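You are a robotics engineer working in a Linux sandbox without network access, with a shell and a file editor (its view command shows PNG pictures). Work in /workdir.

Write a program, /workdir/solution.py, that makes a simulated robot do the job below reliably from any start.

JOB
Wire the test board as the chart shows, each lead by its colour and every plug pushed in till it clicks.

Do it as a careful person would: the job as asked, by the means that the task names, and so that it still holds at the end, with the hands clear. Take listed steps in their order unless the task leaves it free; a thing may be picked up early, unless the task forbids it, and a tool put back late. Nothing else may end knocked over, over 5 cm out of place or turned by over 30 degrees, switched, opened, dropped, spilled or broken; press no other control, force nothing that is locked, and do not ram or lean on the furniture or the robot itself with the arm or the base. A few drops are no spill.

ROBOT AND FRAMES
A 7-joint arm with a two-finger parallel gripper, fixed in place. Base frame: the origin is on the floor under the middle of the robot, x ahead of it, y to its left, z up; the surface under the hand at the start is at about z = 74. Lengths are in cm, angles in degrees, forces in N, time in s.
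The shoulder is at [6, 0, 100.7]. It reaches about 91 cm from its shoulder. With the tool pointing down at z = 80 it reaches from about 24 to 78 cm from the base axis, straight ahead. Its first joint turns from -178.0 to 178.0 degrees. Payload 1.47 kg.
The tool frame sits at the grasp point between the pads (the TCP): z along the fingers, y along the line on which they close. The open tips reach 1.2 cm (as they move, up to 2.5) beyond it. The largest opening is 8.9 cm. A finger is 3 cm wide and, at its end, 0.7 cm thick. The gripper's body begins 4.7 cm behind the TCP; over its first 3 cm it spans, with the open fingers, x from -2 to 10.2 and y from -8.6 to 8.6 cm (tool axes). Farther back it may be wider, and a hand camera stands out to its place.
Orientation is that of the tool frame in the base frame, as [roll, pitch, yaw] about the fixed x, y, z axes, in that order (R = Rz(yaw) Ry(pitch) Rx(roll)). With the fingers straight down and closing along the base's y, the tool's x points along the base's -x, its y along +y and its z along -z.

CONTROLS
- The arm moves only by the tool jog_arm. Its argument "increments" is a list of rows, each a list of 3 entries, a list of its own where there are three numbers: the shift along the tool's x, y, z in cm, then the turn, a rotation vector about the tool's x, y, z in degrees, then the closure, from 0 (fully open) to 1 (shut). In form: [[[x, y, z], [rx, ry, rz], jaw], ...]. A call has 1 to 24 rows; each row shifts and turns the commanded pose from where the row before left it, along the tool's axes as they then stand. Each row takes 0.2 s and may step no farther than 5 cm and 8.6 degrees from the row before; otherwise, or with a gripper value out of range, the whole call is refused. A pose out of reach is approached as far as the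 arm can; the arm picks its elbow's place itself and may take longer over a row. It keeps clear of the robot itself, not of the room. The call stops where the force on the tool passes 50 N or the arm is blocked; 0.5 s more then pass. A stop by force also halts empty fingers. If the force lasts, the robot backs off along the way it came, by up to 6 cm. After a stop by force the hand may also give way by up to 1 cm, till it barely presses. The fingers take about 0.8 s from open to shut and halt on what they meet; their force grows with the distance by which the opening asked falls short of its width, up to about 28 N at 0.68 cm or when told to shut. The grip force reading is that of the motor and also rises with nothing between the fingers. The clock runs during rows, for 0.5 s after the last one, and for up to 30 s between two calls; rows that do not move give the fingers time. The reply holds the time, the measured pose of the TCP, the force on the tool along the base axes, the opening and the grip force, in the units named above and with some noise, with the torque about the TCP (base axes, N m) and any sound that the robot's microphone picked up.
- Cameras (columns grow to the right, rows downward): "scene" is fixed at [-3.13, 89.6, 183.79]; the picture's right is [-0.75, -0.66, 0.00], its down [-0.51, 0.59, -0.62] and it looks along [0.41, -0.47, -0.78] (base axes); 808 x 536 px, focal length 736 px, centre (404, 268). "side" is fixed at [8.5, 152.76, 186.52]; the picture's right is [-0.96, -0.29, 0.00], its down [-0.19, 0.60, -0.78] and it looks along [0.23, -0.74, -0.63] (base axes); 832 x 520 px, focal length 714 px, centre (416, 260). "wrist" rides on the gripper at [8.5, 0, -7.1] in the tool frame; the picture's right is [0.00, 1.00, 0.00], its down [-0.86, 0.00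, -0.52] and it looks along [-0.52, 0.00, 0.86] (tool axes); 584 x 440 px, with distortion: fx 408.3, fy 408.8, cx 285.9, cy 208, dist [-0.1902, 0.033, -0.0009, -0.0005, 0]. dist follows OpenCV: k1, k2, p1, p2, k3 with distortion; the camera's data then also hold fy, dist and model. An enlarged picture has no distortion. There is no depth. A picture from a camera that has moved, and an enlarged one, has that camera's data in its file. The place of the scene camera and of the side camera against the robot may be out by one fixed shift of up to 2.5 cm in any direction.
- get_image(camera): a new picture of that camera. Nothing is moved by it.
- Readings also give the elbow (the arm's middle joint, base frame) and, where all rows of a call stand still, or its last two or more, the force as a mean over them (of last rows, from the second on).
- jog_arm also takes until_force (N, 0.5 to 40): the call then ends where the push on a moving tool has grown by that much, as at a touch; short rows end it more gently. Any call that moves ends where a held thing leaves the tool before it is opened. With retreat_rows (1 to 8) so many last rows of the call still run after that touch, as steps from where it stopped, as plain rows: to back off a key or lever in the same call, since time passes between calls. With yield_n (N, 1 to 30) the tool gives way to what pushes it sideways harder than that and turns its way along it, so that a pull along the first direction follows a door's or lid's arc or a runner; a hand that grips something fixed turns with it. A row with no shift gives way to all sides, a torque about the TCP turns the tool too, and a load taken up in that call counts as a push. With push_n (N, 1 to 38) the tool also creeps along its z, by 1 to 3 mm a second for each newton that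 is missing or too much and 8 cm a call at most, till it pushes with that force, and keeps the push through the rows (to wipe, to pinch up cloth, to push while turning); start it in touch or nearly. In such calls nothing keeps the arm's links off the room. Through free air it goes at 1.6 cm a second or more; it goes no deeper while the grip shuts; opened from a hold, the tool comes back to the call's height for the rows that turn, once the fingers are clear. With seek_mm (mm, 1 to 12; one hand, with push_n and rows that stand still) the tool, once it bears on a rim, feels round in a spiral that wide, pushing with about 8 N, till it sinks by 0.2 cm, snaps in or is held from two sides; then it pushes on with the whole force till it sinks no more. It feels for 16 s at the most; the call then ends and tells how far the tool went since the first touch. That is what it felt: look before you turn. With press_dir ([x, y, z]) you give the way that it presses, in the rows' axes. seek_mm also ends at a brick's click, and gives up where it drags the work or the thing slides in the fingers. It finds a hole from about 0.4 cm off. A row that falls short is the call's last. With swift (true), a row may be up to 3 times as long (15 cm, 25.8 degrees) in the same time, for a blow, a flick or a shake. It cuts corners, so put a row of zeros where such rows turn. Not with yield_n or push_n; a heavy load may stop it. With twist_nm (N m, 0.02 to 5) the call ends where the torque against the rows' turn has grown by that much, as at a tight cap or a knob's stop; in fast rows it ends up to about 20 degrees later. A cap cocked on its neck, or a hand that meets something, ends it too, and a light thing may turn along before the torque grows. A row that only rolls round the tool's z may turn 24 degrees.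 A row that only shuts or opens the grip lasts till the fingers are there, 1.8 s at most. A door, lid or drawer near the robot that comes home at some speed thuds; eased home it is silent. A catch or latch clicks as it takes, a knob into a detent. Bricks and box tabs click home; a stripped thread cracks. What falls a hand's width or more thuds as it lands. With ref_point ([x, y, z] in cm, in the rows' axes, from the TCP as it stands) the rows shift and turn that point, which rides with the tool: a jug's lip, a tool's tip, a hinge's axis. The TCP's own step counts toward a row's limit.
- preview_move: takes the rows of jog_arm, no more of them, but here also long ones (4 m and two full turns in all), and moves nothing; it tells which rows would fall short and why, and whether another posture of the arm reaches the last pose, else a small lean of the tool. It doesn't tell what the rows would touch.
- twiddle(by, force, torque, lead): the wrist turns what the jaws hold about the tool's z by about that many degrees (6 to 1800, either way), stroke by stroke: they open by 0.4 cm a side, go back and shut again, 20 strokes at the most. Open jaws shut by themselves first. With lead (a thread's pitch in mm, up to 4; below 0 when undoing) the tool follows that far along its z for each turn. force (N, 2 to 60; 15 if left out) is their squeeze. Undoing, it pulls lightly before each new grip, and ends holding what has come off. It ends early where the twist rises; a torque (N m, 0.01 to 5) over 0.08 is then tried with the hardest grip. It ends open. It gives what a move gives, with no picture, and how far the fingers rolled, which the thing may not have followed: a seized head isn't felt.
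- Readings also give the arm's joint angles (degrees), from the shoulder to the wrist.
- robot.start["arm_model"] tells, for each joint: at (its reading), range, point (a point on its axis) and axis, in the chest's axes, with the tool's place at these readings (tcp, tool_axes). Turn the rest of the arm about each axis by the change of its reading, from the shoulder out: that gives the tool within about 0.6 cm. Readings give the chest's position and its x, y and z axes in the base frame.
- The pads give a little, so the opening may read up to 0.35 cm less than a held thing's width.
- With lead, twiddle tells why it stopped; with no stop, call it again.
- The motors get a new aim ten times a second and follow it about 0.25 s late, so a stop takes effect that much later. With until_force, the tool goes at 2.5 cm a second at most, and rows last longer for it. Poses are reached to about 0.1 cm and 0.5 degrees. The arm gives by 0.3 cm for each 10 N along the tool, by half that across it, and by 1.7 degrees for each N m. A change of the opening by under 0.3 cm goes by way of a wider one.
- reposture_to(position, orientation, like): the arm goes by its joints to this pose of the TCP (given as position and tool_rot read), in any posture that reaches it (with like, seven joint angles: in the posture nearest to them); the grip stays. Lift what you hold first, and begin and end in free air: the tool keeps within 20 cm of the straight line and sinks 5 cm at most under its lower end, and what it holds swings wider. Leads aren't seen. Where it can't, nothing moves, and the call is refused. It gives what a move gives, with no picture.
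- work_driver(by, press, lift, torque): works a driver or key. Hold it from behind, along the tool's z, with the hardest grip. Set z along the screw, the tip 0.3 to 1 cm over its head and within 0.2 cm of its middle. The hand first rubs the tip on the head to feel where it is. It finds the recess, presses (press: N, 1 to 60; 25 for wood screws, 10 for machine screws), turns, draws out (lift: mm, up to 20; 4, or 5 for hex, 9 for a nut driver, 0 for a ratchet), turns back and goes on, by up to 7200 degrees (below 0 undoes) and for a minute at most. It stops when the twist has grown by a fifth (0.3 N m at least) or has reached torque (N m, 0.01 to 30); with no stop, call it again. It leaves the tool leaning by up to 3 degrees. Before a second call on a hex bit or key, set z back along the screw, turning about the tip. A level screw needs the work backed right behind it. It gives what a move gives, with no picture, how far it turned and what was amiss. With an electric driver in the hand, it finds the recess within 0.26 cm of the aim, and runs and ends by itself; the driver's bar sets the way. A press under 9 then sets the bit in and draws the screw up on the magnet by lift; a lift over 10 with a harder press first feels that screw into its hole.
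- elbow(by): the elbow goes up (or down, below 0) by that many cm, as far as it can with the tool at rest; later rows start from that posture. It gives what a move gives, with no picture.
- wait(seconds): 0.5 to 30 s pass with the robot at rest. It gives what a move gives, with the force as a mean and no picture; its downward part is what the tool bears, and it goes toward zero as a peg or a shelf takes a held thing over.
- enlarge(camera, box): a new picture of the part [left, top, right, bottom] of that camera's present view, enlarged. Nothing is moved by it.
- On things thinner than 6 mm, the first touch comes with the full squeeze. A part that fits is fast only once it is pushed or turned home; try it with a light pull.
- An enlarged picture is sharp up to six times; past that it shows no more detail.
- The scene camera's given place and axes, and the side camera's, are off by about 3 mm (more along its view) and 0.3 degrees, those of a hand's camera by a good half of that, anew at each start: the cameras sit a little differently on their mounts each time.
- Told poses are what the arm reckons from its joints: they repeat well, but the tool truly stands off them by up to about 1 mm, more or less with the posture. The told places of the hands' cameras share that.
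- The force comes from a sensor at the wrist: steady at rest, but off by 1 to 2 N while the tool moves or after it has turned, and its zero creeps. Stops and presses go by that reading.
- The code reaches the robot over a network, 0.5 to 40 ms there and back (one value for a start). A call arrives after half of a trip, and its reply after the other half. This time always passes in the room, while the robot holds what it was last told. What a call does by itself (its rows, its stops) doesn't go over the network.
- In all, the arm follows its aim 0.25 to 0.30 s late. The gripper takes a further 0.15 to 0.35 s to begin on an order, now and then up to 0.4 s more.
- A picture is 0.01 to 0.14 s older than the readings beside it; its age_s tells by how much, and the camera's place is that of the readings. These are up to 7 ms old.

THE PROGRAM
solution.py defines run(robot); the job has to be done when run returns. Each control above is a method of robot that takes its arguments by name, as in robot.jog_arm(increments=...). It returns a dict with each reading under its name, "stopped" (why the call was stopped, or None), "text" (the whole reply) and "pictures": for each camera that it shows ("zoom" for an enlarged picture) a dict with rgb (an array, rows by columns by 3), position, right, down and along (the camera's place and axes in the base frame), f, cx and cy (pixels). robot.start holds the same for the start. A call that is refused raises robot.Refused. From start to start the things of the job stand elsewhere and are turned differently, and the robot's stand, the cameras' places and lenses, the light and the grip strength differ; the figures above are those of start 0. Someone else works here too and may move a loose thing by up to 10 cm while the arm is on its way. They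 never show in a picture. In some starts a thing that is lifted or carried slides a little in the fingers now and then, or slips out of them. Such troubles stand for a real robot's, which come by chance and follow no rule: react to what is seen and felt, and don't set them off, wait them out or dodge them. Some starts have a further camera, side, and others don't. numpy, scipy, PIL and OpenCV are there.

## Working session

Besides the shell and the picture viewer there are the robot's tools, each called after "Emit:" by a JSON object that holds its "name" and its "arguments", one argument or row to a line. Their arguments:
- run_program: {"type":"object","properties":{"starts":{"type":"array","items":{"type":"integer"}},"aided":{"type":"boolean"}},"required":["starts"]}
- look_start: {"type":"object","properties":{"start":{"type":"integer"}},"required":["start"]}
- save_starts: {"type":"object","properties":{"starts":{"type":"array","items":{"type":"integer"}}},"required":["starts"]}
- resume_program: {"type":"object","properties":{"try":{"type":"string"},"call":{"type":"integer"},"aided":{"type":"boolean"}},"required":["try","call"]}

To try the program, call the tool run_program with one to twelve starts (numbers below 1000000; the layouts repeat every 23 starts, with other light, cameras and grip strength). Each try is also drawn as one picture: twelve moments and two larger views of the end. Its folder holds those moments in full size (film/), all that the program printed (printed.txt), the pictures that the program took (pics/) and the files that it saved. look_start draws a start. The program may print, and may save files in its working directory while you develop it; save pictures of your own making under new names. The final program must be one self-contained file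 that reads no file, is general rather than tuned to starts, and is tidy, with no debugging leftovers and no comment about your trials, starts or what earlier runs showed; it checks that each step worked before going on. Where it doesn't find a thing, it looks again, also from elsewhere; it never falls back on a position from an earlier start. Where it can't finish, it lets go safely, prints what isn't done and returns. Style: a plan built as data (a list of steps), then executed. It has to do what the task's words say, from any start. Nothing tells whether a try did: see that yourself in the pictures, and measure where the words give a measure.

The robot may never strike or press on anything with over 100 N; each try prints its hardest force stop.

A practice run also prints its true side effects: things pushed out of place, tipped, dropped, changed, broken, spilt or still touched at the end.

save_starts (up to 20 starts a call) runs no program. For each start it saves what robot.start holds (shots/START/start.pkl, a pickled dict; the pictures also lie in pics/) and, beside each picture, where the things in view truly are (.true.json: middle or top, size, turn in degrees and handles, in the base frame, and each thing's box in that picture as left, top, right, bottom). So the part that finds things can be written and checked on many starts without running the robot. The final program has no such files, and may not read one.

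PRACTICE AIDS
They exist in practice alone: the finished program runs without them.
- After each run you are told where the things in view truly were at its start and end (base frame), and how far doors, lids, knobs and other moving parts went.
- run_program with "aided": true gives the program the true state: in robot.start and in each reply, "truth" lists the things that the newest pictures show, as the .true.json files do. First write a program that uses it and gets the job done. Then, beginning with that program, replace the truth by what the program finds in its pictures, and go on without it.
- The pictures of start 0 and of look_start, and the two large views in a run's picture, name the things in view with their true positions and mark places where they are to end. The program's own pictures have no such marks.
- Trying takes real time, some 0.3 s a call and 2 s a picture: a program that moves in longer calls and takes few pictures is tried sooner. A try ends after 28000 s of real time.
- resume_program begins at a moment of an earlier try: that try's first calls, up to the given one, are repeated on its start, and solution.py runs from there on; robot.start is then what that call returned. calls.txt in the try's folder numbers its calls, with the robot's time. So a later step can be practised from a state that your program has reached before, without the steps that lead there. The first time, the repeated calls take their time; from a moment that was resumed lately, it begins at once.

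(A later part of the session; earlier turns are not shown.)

Emit:
{"name": "run_program", "arguments": {
  "starts": [475,481,460,462,463,464,466,469,470,473,474,480]
}}

```text
start 475: the program ran to its end; ended at 938 s after 390 calls; force stops 0; side effects: none; picture: runs/030_start475/film.png
truly, at the start (base frame, cm): yellow lead middle [52.4, 5.8, 74.6]; yellow plug middle [65.7, 21.2, 74.9], turned -47.0 degrees; yellow plug middle [38.5, -9.2, 74.7], turned 137.0 degrees; white lead middle [58.8, 12.6, 74.4]; white plug middle [73.0, 27.4, 74.7], turned 151.0 degrees; white plug middle [44.8, -2.2, 75.3], turned -17.0 degrees; red lead middle [56.8, 1.0, 74.5]; red plug middle [75.2, 8.7, 75.0], turned 109.0 degrees; red plug middle [43.0, -13.2, 74.7], turned -32.0 degrees; green lead middle [63.1, 5.7, 74.3]; green plug middle [76.3, 21.3, 74.7], turned -123.0 degrees; green plug middle [50.3, -10.3, 74.7], turned -156.0 degrees; blue lead middle [62.8, -1.2, 74.3]; blue plug middle [77.8, 12.8, 74.7], turned 43.0 degrees; blue plug middle [47.9, -15.2, 74.7], turned -20.0 degrees
truly, at the end (base frame, cm): yellow lead middle [60.6, 4.9, 76.0]; yellow plug middle [75.7, 6.6, 78.0], turned 7.0 degrees; yellow plug middle [58.6, -9.5, 78.0], turned 109.0 degrees; white lead middle [51.6, -3.3, 75.8]; white plug middle [49.8, -17.8, 78.0], turned -70.0 degrees; white plug middle [65.9, -2.6, 78.0], turned -164.0 degrees; red lead middle [70.0, 14.5, 75.9]; red plug middle [69.2, 0.5, 78.0], turned -99.0 degrees; red plug middle [84.2, 14.6, 78.0], turned -140.0 degrees; green lead middle [51.3, -1.9, 75.9]; green plug middle [62.6, -5.7, 78.0], turned -106.0 degrees; green plug middle [54.2, -13.7, 77.9], turned 120.0 degrees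; blue lead middle [69.0, 14.9, 76.0]; blue plug middle [79.8, 10.5, 78.0], turned -125.0 degrees; blue plug middle [72.5, 3.5, 78.0], turned 67.0 degrees; pan buffer middle [96.3, 34.5, 75.5], turned 135.0 degrees
The board is wired as the chart shows.

start 481: the program ran to its end; ended at 1165 s after 451 calls; force stops 0; side effects: none; picture: runs/030_start481/film.png
truly, at the start (base frame, cm): yellow lead middle [35.1, -13.1, 74.3]; yellow plug middle [49.5, 1.4, 74.7], turned -140.0 degrees; yellow plug middle [20.6, -27.7, 74.7], turned -124.0 degrees; white lead middle [40.1, -15.5, 74.3]; white plug middle [53.9, -0.3, 74.7], turned -130.0 degrees; white plug middle [26.3, -30.6, 74.7], turned -138.0 degrees; red lead middle [39.7, -24.3, 74.3]; red plug middle [53.3, -9.1, 74.7], turned -133.0 degrees; red plug middle [26.0, -39.5, 74.7], turned -137.0 degrees; green lead middle [53.2, -16.2, 74.3]; green plug middle [68.3, -2.4, 74.7], turned -136.0 degrees; green plug middle [38.0, -30.0, 74.7], turned -144.0 degrees; blue lead middle [43.8, -27.2, 74.3]; blue plug middle [58.7, -13.2, 74.7], turned -153.0 degrees; blue plug middle [29.0, -41.3, 74.7], turned -128.0 degrees; wiring chart middle [65.2, -41.2, 97.3], turned -135.0 degrees
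truly, at the end (base frame, cm): yellow lead middle [47.1, -16.5, 75.9]; yellow plug middle [61.9, -14.9, 78.0], turned -113.0 degrees; yellow plug middle [44.9, -31.2, 78.0], turned -178.0 degrees; white lead middle [37.7, -24.8, 76.4]; white plug middle [36.3, -39.5, 78.0], turned -17.0 degrees; white plug middle [52.2, -24.2, 78.0], turned -180.0 degrees; red lead middle [56.1, -6.9, 76.3]; red plug middle [55.4, -21.1, 78.0], turned -151.0 degrees; red plug middle [70.3, -6.8, 78.0], turned 60.0 degrees; green lead middle [37.5, -23.9, 75.9]; green plug middle [49.0, -27.3, 78.0], turned 25.0 degrees; green plug middle [40.6, -35.4, 78.0], turned 73.0 degrees; blue lead middle [54.7, -7.0, 75.8]; blue plug middle [58.6, -18.0, 77.9], turned -88.0 degrees; blue plug middle [65.9, -10.9, 78.0], turned 65.0 degrees; cool pack middle [18.9, -59.2, 74.8], turned -135.0 degrees
The board is wired as the chart shows.

start 460: the program ran to its end; ended at 934 s after 388 calls; force stops 1, the hardest at 50 N; side effects: none; picture: runs/030_start460/film.png
truly, at the start (base frame, cm): yellow lead middle [42.3, 19.7, 74.3]; yellow plug middle [40.7, 40.1, 74.7], turned -91.0 degrees; yellow plug middle [43.9, -0.7, 74.7], turned -74.0 degrees; white lead middle [43.5, 42.6, 74.3]; white plug middle [41.7, 63.0, 74.7], turned -79.0 degrees; white plug middle [45.3, 22.2, 74.7], turned -94.0 degrees; red lead middle [47.6, 24.6, 74.3]; red plug middle [42.0, 44.0, 74.7], turned -81.0 degrees; red plug middle [49.2, 4.3, 74.7], turned -116.0 degrees; green lead middle [49.3, 31.9, 74.3]; green plug middle [47.4, 52.3, 74.7], turned -33.0 degrees; green plug middle [51.3, 11.5, 74.7], turned -112.0 degrees; blue lead middle [56.4, 29.0, 74.3]; blue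 plug middle [55.7, 49.5, 74.7], turned -104.0 degrees; blue plug middle [57.2, 8.6, 74.7], turned -79.0 degrees; test board middle [65.6, 32.0, 81.5], turned -90.0 degrees
truly, at the end (base frame, cm): yellow lead middle [51.1, 32.0, 76.0]; yellow plug middle [60.2, 44.0, 78.0], turned -71.0 degrees; yellow plug middle [60.2, 20.4, 78.0], turned 103.0 degrees; white lead middle [50.8, 19.5, 75.9]; white plug middle [60.2, 30.5, 78.0], turned 32.0 degrees; white plug middle [60.2, 8.4, 78.0], turned 141.0 degrees; red lead middle [50.3, 45.0, 76.6]; red plug middle [60.2, 35.0, 78.0], turned 90.0 degrees; red plug middle [60.2, 55.6, 78.0], turned 90.0 degrees; green lead middle [49.7, 20.0, 76.0]; green plug middle [60.2, 26.0, 78.0], turned -76.0 degrees; green plug middle [60.2, 14.4, 78.0], turned -82.0 degrees; blue lead middle [49.5, 44.5, 76.1]; blue plug middle [60.2, 49.6, 78.0], turned -79.0 degrees; blue plug middle [60.2, 39.5, 78.0], turned 96.0 degrees; pan buffer middle [53.7, 77.5, 75.5], turned 180.0 degrees
Starting over with the white lead: the fingers shut to 0.37 cm on the white plug
Starting over with the green lead: the fingers met something beside the plug
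The board is wired as the chart shows.

start 462: the program ran to its end; ended at 987 s after 395 calls; force stops 0; side effects: none; picture: runs/030_start462/film.png
truly, at the start (base frame, cm): yellow lead middle [43.2, 11.5, 74.4]; yellow plug middle [37.2, 31.0, 74.7], turned -38.0 degrees; yellow plug middle [45.5, -8.4, 74.7], turned -51.0 degrees; white lead middle [46.4, 31.4, 74.3]; white plug middle [45.4, 51.8, 74.7], turned -72.0 degrees; white plug middle [46.0, 11.0, 74.7], turned -94.0 degrees; red lead middle [51.7, 12.2, 74.3]; red plug middle [48.4, 32.3, 74.7], turned 56.0 degrees; red plug middle [54.0, -8.0, 74.7], turned -64.0 degrees; green lead middle [43.5, 20.9, 74.4]; green plug middle [49.7, 40.3, 74.8], turned -112.0 degrees; green plug middle [38.0, 1.1, 74.7], turned -15.0 degrees; blue lead middle [51.6, 19.5, 74.4]; blue plug middle [51.8, 39.9, 74.7], turned -105.0 degrees; blue plug middle [51.8, -1.0, 74.7], turned -76.0 degrees; test board middle [58.4, 23.3, 81.5], turned -90.0 degrees
truly, at the end (base frame, cm): yellow lead middle [43.8, 23.4, 76.2]; yellow plug middle [52.9, 35.3, 77.9], turned -2.0 degrees; yellow plug middle [53.0, 11.7, 78.0], turned 157.0 degrees; white lead middle [43.5, 10.9, 76.5]; white plug middle [53.0, 21.8, 78.0], turned -86.0 degrees; white plug middle [53.1, -0.3, 78.0], turned -75.0 degrees; red lead middle [43.3, 36.4, 75.9]; red plug middle [52.9, 46.9, 78.0], turned 91.0 degrees; red plug middle [53.0, 26.3, 78.0], turned -127.0 degrees; green lead middle [42.4, 11.4, 76.0]; green plug middle [53.0, 5.7, 78.0], turned 77.0 degrees; green plug middle [53.0, 17.3, 78.0], turned 93.0 degrees; blue lead middle [42.4, 35.9, 75.9]; blue plug middle [53.0, 30.8, 78.0], turned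 -70.0 degrees; blue plug middle [52.9, 40.9, 78.0], turned 89.0 degrees; pan buffer middle [48.7, 67.5, 75.5], turned 180.0 degrees
The board is wired as the chart shows.

start 463: the program ran to its end; ended at 912 s after 383 calls; force stops 0; side effects: none; picture: runs/030_start463/film.png
truly, at the start (base frame, cm): yellow lead middle [43.0, 16.2, 74.3]; yellow plug middle [38.7, 36.2, 74.7], turned -100.0 degrees; yellow plug middle [45.4, -4.1, 74.7], turned 71.0 degrees; white lead middle [44.1, 28.9, 74.4]; white plug middle [45.4, 49.3, 74.7], turned 99.0 degrees; white plug middle [40.4, 8.9, 74.8], turned -108.0 degrees; red lead middle [43.2, 27.9, 74.5]; red plug middle [40.1, 47.9, 74.7], turned -55.0 degrees; red plug middle [48.3, 8.1, 74.7], turned -53.0 degrees; green lead middle [54.4, 32.8, 74.3]; green plug middle [56.7, 53.1, 74.7], turned -95.0 degrees; green plug middle [52.1, 12.4, 74.7], turned -103.0 degrees; blue lead middle [56.8, 24.7, 74.3]; blue plug middle [57.6, 45.2, 74.7], turned -109.0 degrees; blue plug middle [56.0, 4.3, 74.7], turned -83.0 degrees
truly, at the end (base frame, cm): yellow lead middle [50.8, 26.5, 76.1]; yellow plug middle [60.0, 37.8, 78.0], turned -74.0 degrees; yellow plug middle [59.8, 14.3, 78.0], turned -97.0 degrees; white lead middle [50.3, 13.4, 76.5]; white plug middle [59.9, 24.3, 78.0], turned -122.0 degrees; white plug middle [59.7, 2.2, 78.0], turned -14.0 degrees; red lead middle [50.4, 39.2, 75.9]; red plug middle [60.1, 49.4, 78.0], turned -32.0 degrees; red plug middle [60.0, 28.8, 78.0], turned 119.0 degrees; green lead middle [49.2, 14.0, 76.0]; green plug middle [59.8, 8.2, 78.0], turned -41.0 degrees; green plug middle [59.9, 19.9, 78.0], turned 99.0 degrees; blue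 lead middle [49.4, 38.5, 76.1]; blue plug middle [60.0, 33.3, 78.0], turned -74.0 degrees; blue plug middle [60.1, 43.5, 78.0], turned 95.0 degrees; pan buffer middle [53.7, 72.5, 75.5], turned 180.0 degrees
The board is wired as the chart shows.

start 464: the program ran to its end; ended at 915 s after 379 calls; force stops 1, the hardest at 50 N; side effects: none; picture: runs/030_start464/film.png
truly, at the start (base frame, cm): yellow lead middle [44.0, 34.7, 74.3]; yellow plug middle [43.8, 55.2, 74.7], turned -95.0 degrees; yellow plug middle [44.2, 14.2, 74.7], turned -78.0 degrees; white lead middle [49.5, 27.5, 74.3]; white plug middle [48.9, 48.0, 74.7], turned -86.0 degrees; white plug middle [50.1, 7.1, 74.7], turned -94.0 degrees; red lead middle [55.3, 19.3, 74.3]; red plug middle [52.8, 39.7, 74.7], turned -82.0 degrees; red plug middle [57.8, -1.0, 74.7], turned -90.0 degrees; green lead middle [60.2, 39.7, 74.4]; green plug middle [62.8, 59.9, 74.7], turned -59.0 degrees; green plug middle [61.1, 19.4, 74.7], turned -81.0 degrees; blue lead middle [60.8, 30.5, 74.3]; blue plug middle [62.3, 50.9, 74.7], turned -131.0 degrees; blue plug middle [59.5, 10.1, 74.7], turned -92.0 degrees; test board middle [69.6, 26.2, 81.5], turned -89.0 degrees
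truly, at the end (base frame, cm): yellow lead middle [55.4, 26.2, 75.7]; yellow plug middle [63.8, 38.0, 77.9], turned 39.0 degrees; yellow plug middle [64.4, 14.4, 77.9], turned 136.0 degrees; white lead middle [55.0, 13.5, 76.1]; white plug middle [64.7, 2.4, 78.0], turned 23.0 degrees; white plug middle [64.2, 24.5, 78.0], turned 99.0 degrees; red lead middle [54.1, 39.5, 76.4]; red plug middle [64.1, 29.0, 78.0], turned 92.0 degrees; red plug middle [63.7, 49.6, 78.0], turned 95.0 degrees; green lead middle [53.8, 13.6, 75.9]; green plug middle [64.6, 8.4, 77.9], turned -1.0 degrees; green plug middle [64.3, 20.0, 78.0], turned -95.0 degrees; blue lead middle [53.3, 37.9, 75.9]; blue plug middle [64.0, 33.5, 78.0], turned -40.0 degrees; blue plug middle [63.8, 43.6, 78.0], turned 100.0 degrees; pan buffer middle [58.7, 72.5, 75.5], turned 180.0 degrees
Starting over with the green lead: the fingers shut to 0.32 cm on the green plug
The board is wired as the chart shows.

start 466: the program ran to its end; ended at 1011 s after 401 calls; force stops 0; side effects: none; picture: runs/030_start466/film.png
truly, at the start (base frame, cm): yellow lead middle [38.6, 13.4, 74.3]; yellow plug middle [38.5, 33.9, 74.7], turned -95.0 degrees; yellow plug middle [38.8, -7.1, 74.7], turned -78.0 degrees; white lead middle [45.4, 26.0, 74.3]; white plug middle [45.9, 46.4, 74.7], turned -89.0 degrees; white plug middle [46.8, 5.6, 74.7], turned -86.0 degrees; red lead middle [50.3, 9.5, 74.3]; red plug middle [48.5, 29.9, 74.7], turned -55.0 degrees; red plug middle [53.2, -10.7, 74.7], turned -88.0 degrees; green lead middle [57.7, 24.9, 74.3]; green plug middle [57.2, 45.4, 74.7], turned -86.0 degrees; green plug middle [58.3, 4.5, 74.7], turned -95.0 degrees; blue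 lead middle [56.5, 14.1, 74.3]; blue plug middle [55.4, 34.6, 74.7], turned -104.0 degrees; blue plug middle [57.5, -6.3, 74.7], turned -78.0 degrees; test board middle [65.1, 17.6, 81.5], turned -89.0 degrees
truly, at the end (base frame, cm): yellow lead middle [50.6, 17.3, 76.0]; yellow plug middle [59.5, 29.5, 78.0], turned -47.0 degrees; yellow plug middle [59.8, 5.9, 78.0], turned -125.0 degrees; white lead middle [50.3, 4.9, 76.3]; white plug middle [59.7, 16.0, 77.9], turned -7.0 degrees; white plug middle [59.9, -6.1, 78.0], turned 73.0 degrees; red lead middle [49.7, 30.7, 76.4]; red plug middle [59.6, 20.5, 78.0], turned -136.0 degrees; red plug middle [59.4, 41.1, 78.0], turned 121.0 degrees; green lead middle [49.5, 4.7, 75.8]; green plug middle [59.7, 11.5, 78.0], turned -79.0 degrees; green plug middle [59.8, -0.1, 78.0], turned 113.0 degrees; blue lead middle [49.1, 28.9, 76.0]; blue plug middle [59.5, 35.1, 78.0], turned 74.0 degrees; blue plug middle [59.6, 25.0, 78.0], turned 120.0 degrees; pan buffer middle [53.7, 62.5, 75.5], turned 180.0 degrees
The board is wired as the chart shows.

start 469: the program ran to its end; ended at 955 s after 393 calls; force stops 0; side effects: none; picture: runs/030_start469/film.png
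truly, at the start (base frame, cm): yellow lead middle [36.9, 4.1, 74.4]; yellow plug middle [43.4, 23.3, 74.7], turned -107.0 degrees; yellow plug middle [35.6, -15.7, 74.7], turned -130.0 degrees; white lead middle [38.9, 19.5, 74.3]; white plug middle [37.0, 39.9, 74.7], turned -82.0 degrees; white plug middle [41.2, -0.8, 74.7], turned -101.0 degrees; red lead middle [48.8, 5.0, 74.3]; red plug middle [54.8, 24.4, 74.7], turned -115.0 degrees; red plug middle [46.4, -15.2, 74.7], turned -131.0 degrees; green lead middle [47.4, 11.0, 74.5]; green plug middle [45.6, 31.0, 74.7], turned -176.0 degrees; green plug middle [54.9, -7.7, 75.0], turned 16.0 degrees; blue lead middle [53.4, 7.5, 74.3]; blue plug middle [52.9, 28.0, 74.7], turned 111.0 degrees; blue plug middle [53.8, -13.0, 74.7], turned 94.0 degrees; test board middle [60.2, 7.0, 81.5], turned -90.0 degrees
truly, at the end (base frame, cm): yellow lead middle [45.7, 7.1, 75.9]; yellow plug middle [54.7, 19.0, 78.0], turned 75.0 degrees; yellow plug middle [54.8, -4.6, 78.0], turned 146.0 degrees; white lead middle [45.3, -5.2, 76.2]; white plug middle [54.8, 5.5, 78.0], turned -12.0 degrees; white plug middle [54.8, -16.5, 78.0], turned 111.0 degrees; red lead middle [45.1, 20.4, 75.8]; red plug middle [54.7, 30.6, 78.0], turned -26.0 degrees; red plug middle [54.7, 10.0, 77.9], turned -170.0 degrees; green lead middle [44.1, -4.8, 76.1]; green plug middle [54.8, -10.6, 78.0], turned -82.0 degrees; green plug middle [54.8, 1.0, 78.0], turned 140.0 degrees; blue lead middle [44.0, 19.6, 76.2]; blue plug middle [54.7, 14.5, 78.1], turned 176.0 degrees; blue plug middle [54.7, 24.6, 78.0], turned 39.0 degrees; cool pack middle [55.2, -33.5, 74.8], turned -90.0 degrees
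Starting over with the blue lead: the fingers met something beside the plug
The board is wired as the chart shows.

start 470: the program ran to its end; ended at 988 s after 424 calls; force stops 0; side effects: none; picture: runs/030_start470/film.png
truly, at the start (base frame, cm): yellow lead middle [54.4, 2.2, 74.3]; yellow plug middle [51.2, 22.3, 74.7], turned -78.0 degrees; yellow plug middle [58.4, -17.8, 74.7], turned -60.0 degrees; white lead middle [60.4, 26.3, 74.4]; white plug middle [65.8, 46.1, 74.7], turned -112.0 degrees; white plug middle [55.6, 6.4, 74.7], turned -106.0 degrees; red lead middle [55.6, 4.7, 74.5]; red plug middle [57.9, 25.0, 74.7], turned -58.0 degrees; red plug middle [51.9, -15.4, 74.7], turned -105.0 degrees; green lead middle [63.0, 12.0, 74.3]; green plug middle [63.4, 32.5, 74.7], turned -77.0 degrees; green plug middle [62.9, -8.5, 74.7], turned -102.0 degrees; blue lead middle [66.7, 12.4, 74.3]; blue plug middle [66.9, 32.9, 74.7], turned -107.0 degrees; blue plug middle [66.5, -8.1, 74.7], turned -82.0 degrees
truly, at the end (base frame, cm): yellow lead middle [59.9, 11.8, 75.9]; yellow plug middle [69.3, 23.2, 78.0], turned -36.0 degrees; yellow plug middle [68.8, -0.3, 78.0], turned 120.0 degrees; white lead middle [59.2, -1.2, 76.5]; white plug middle [68.6, -12.3, 78.0], turned -55.0 degrees; white plug middle [69.0, 9.7, 78.0], turned -161.0 degrees; red lead middle [59.6, 24.8, 75.9]; red plug middle [69.1, 14.2, 78.0], turned -62.0 degrees; red plug middle [69.5, 34.8, 78.0], turned -148.0 degrees; green lead middle [58.3, -0.4, 75.9]; green plug middle [68.9, 5.2, 78.0], turned -79.0 degrees; green plug middle [68.7, -6.4, 78.0], turned 116.0 degrees; blue lead middle [58.7, 24.5, 75.9]; blue plug middle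 [69.4, 28.8, 78.0], turned -88.0 degrees; blue plug middle [69.2, 18.8, 77.9], turned 144.0 degrees; cool pack middle [70.2, -33.5, 74.8], turned -90.0 degrees
The board is wired as the chart shows.

start 473: the program ran to its end; ended at 1033 s after 427 calls; force stops 0; side effects: none; picture: runs/030_start473/film.png
truly, at the start (base frame, cm): yellow lead middle [46.1, 18.4, 74.3]; yellow plug middle [46.8, 38.9, 74.7], turned -62.0 degrees; yellow plug middle [45.4, -2.0, 74.7], turned -80.0 degrees; white lead middle [52.3, 26.6, 74.3]; white plug middle [54.1, 47.0, 74.7], turned 93.0 degrees; white plug middle [50.5, 6.2, 74.7], turned -178.0 degrees; red lead middle [55.8, 10.9, 74.5]; red plug middle [44.9, 28.0, 74.9], turned 25.0 degrees; red plug middle [62.7, -8.2, 74.7], turned -157.0 degrees; green lead middle [57.2, 27.7, 74.4]; green plug middle [57.8, 48.1, 74.7], turned -19.0 degrees; green plug middle [54.4, 7.5, 74.8], turned -104.0 degrees; blue lead middle [61.8, 22.4, 74.3]; blue plug middle [62.1, 42.9, 74.7], turned -107.0 degrees; blue plug middle [61.5, 1.9, 74.7], turned -61.0 degrees; cool pack middle [65.2, -23.5, 74.8], turned -90.0 degrees
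truly, at the end (base frame, cm): yellow lead middle [55.9, 23.7, 76.3]; yellow plug middle [64.5, 34.7, 78.0], turned -47.0 degrees; yellow plug middle [64.8, 11.2, 77.9], turned -110.0 degrees; white lead middle [55.5, 10.1, 76.1]; white plug middle [65.1, -0.9, 78.0], turned 73.0 degrees; white plug middle [64.7, 21.2, 78.0], turned 87.0 degrees; red lead middle [54.9, 35.6, 76.6]; red plug middle [64.6, 25.7, 78.1], turned -90.0 degrees; red plug middle [64.4, 46.3, 78.0], turned -78.0 degrees; green lead middle [55.9, 13.8, 75.9]; green plug middle [64.6, 16.7, 77.9], turned -22.0 degrees; green plug middle [65.0, 5.1, 77.9], turned -113.0 degrees; blue lead middle [54.2, 34.0, 76.1]; blue plug middle [64.6, 30.2, 77.9], turned -38.0 degrees; blue plug middle [64.5, 40.3, 78.0], turned -106.0 degrees; pan buffer middle [58.7, 67.5, 75.5], turned 180.0 degrees
The board is wired as the chart shows.

start 474: the program ran to its end; ended at 1075 s after 452 calls; force stops 0; side effects: none; picture: runs/030_start474/film.png
truly, at the start (base frame, cm): yellow lead middle [43.2, 8.7, 74.3]; yellow plug middle [42.9, 29.2, 74.7], turned -95.0 degrees; yellow plug middle [43.4, -11.8, 74.7], turned -18.0 degrees; white lead middle [44.5, 23.1, 74.4]; white plug middle [46.0, 43.5, 74.7], turned -6.0 degrees; white plug middle [41.0, 3.0, 74.7], turned -110.0 degrees; red lead middle [54.8, 5.7, 74.4]; red plug middle [49.9, 25.6, 74.7], turned -112.0 degrees; red plug middle [59.4, -14.2, 74.7], turned -15.0 degrees; green lead middle [53.1, 16.6, 74.3]; green plug middle [52.7, 36.9, 74.7], turned -106.0 degrees; green plug middle [51.9, -3.7, 74.7], turned -121.0 degrees; blue lead middle [56.0, 17.8, 74.4]; blue plug middle [56.4, 38.3, 74.7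], turned -68.0 degrees; blue plug middle [54.6, -2.6, 74.8], turned -97.0 degrees; test board middle [64.2, 18.0, 81.5], turned -90.0 degrees
truly, at the end (base frame, cm): yellow lead middle [49.5, 18.3, 76.2]; yellow plug middle [58.9, 6.4, 78.0], turned 47.0 degrees; yellow plug middle [58.7, 30.0, 77.9], turned -146.0 degrees; white lead middle [49.3, 5.3, 76.5]; white plug middle [58.9, -5.6, 78.0], turned 46.0 degrees; white plug middle [58.8, 16.5, 78.0], turned 92.0 degrees; red lead middle [49.0, 30.7, 76.5]; red plug middle [58.8, 21.0, 78.0], turned 41.0 degrees; red plug middle [58.7, 41.6, 78.0], turned 21.0 degrees; green lead middle [48.8, 8.0, 75.9]; green plug middle [58.8, 12.0, 77.9], turned -30.0 degrees; green plug middle [58.9, 0.4, 78.0], turned 105.0 degrees; blue lead middle [48.2, 29.9, 75.9]; blue plug middle [58.7, 35.6, 78.0], turned -77.0 degrees; blue plug middle [58.6, 25.4, 78.0], turned 69.0 degrees; cool pack middle [60.2, -28.5, 74.8], turned -90.0 degrees
Starting over with the red lead: the fingers met something beside the plug
The board is wired as the chart shows.

start 480: the program ran to its end; ended at 1011 s after 411 calls; force stops 0; side effects: none; picture: runs/030_start480/film.png
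truly, at the start (base frame, cm): yellow lead middle [27.8, 41.0, 74.3]; yellow plug middle [7.3, 40.3, 74.7], turned -6.0 degrees; yellow plug middle [48.2, 41.7, 74.7], turned 36.0 degrees; white lead middle [16.8, 43.4, 74.3]; white plug middle [-3.6, 42.1, 74.7], turned 32.0 degrees; white plug middle [37.2, 42.6, 74.7], turned -144.0 degrees; red lead middle [30.6, 47.3, 74.3]; red plug middle [10.2, 49.2, 74.7], turned -1.0 degrees; red plug middle [51.0, 45.4, 74.7], turned -30.0 degrees; green lead middle [17.1, 53.7, 74.4]; green plug middle [-3.2, 51.3, 74.7], turned -33.0 degrees; green plug middle [37.1, 57.8, 74.7], turned 27.0 degrees; blue lead middle [28.5, 54.9, 74.3]; blue plug middle [8.0, 56.3, 74.7], turned -100.0 degrees; blue plug middle [48.9, 53.6, 74.7], turned 12.0 degrees; test board middle [23.1, 63.5, 81.5], turned 1.0 degrees
truly, at the end (base frame, cm): yellow lead middle [23.1, 48.9, 75.9]; yellow plug middle [11.2, 57.9, 77.9], turned 101.0 degrees; yellow plug middle [34.7, 58.1, 77.9], turned -98.0 degrees; white lead middle [35.6, 48.5, 76.1]; white plug middle [24.7, 58.1, 78.0], turned 177.0 degrees; white plug middle [46.8, 58.3, 77.9], turned -118.0 degrees; red lead middle [11.3, 48.5, 76.7]; red plug middle [-0.4, 57.8, 78.0], turned 175.0 degrees; red plug middle [20.2, 58.0, 78.0], turned -14.0 degrees; green lead middle [36.5, 48.2, 75.9]; green plug middle [29.2, 58.1, 77.9], turned 99.0 degrees; green plug middle [40.8, 58.2, 78.0], turned -148.0 degrees; blue lead middle [11.0, 47.2, 76.0]; blue plug middle [15.7, 57.9, 78.0], turned 104.0 degrees; blue plug middle [5.6, 57.8, 78.0], turned -164.0 degrees; pan buffer middle [-22.5, 53.7, 75.5], turned -90.0 degrees
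The board is wired as the chart shows.
```

```bash
cd /workdir; ls; ls runs | tail -20; cmp solution.py solution_v8_final.py && echo same
```

```text
__pycache__
build.sh
camlib.py
dev.py
devdraw.py
layouts.pkl
lg.sh
lib0.py
mont.py
p1.py
p2.py
p3.py
p4.py
pics
pr.sh
replay.py
runs
seg.sh
shots
solution.py
solution_v7_final.py
solution_v8_final.py
src
src_v1
src_v2
src_v4
src_v5
src_v6
src_v7
src_v8
start0
sub.py
t1.py
t10.py
t11.py
t12.py
t13.py
t14.py
t15.py
t16.py
t2.py
t20.py
t21.py
t22.py
t23.py
t24.py
t25.py
t26.py
t27.py
t28.py
t29.py
t3.py
t30.py
t4.py
t5.py
t6.py
t7.py
t8.py
t9.py
t_coarse.py
t_finger.py
truth.py
tv.py
v
029_start1096
029_start1119
029_start1142
029_start1188
029_start1211
029_start1257
029_start1280
029_start1303
030_start460
030_start462
030_start463
030_start464
030_start466
030_start469
030_start470
030_start473
030_start474
030_start475
030_start480
030_start481
same
```

```bash
cd /workdir; cat runs/030_start460/printed.txt; echo ------; cat runs/030_start464/printed.txt; head -c 1500 runs/030_start460/calls.txt; ls runs/030_start460
```

```text
Starting over with the white lead: the fingers shut to 0.37 cm on the white plug
Starting over with the green lead: the fingers met something beside the plug
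The board is wired as the chart shows.
------
Starting over with the green lead: the fingers shut to 0.32 cm on the green plug
The board is wired as the chart shows.
1 1.9 s jog_arm
2 6.5 s reposture_to
3 6.6 s get_image
4 8.7 s reposture_to
5 8.7 s get_image
6 10.2 s reposture_to
7 10.2 s get_image
8 11.6 s reposture_to
9 11.6 s get_image
10 17.9 s reposture_to
11 17.9 s get_image
12 20.9 s jog_arm
13 25.9 s reposture_to
14 25.9 s get_image
15 29.5 s reposture_to
16 29.5 s get_image
17 31.5 s reposture_to
18 31.5 s get_image
19 33.2 s reposture_to
20 33.2 s get_image
21 34.6 s reposture_to
22 34.6 s get_image
23 52.4 s reposture_to
24 53.9 s jog_arm
25 55.1 s jog_arm
26 55.1 s enlarge
27 56.2 s jog_arm
28 58.6 s jog_arm
29 59.8 s jog_arm
30 62.9 s jog_arm
31 68.3 s jog_arm
32 71.9 s jog_arm
33 73.7 s jog_arm
34 77.3 s jog_arm
35 87.2 s jog_arm
36 88.4 s jog_arm
37 90.5 s jog_arm
38 91.7 s jog_arm
39 93.0 s jog_arm
40 94.9 s reposture_to
41 94.9 s get_image
42 96.4 s reposture_to
43 96.4 s get_image
44 98.0 s reposture_to
45 98.0 s get_image
46 100.0 s reposture_to
47 100.0 s get_image
48 103.4 s reposture_to
49 103.5 s get_image
50 117.3 s reposture_to
51 118.9 s jog_arm
52 120.0 s jog_arm
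53 120.1 s enlarge
54 121.2 s jog_arm
55 123.7 s jog_arm
56 124.4 s jog_arm
57 125.8 s jog_arm
58 128.9 s jog_arm
59 134.3 s jog_arm
60 137.9 s jog_arm
61 139.5 s jog_arm
62 143.0 s jog_arm
63 153.0 s jog_arm
64 154.7 s jog_arm
65 156.8 s jog_arm
66 158.2 s jog_arm
67 159.5 s jog_arm
68 163.1 s reposture_to
69 163.1 s get_image
70 166.5 s reposture_to
71 166.6 s get_image
72 168.7 s reposture_to
73 168.7 s get_image
74 170.2 s reposture_to
75 170.3 s gcalls.txt
film
film.png
pics
printed.txt
solution.py
```

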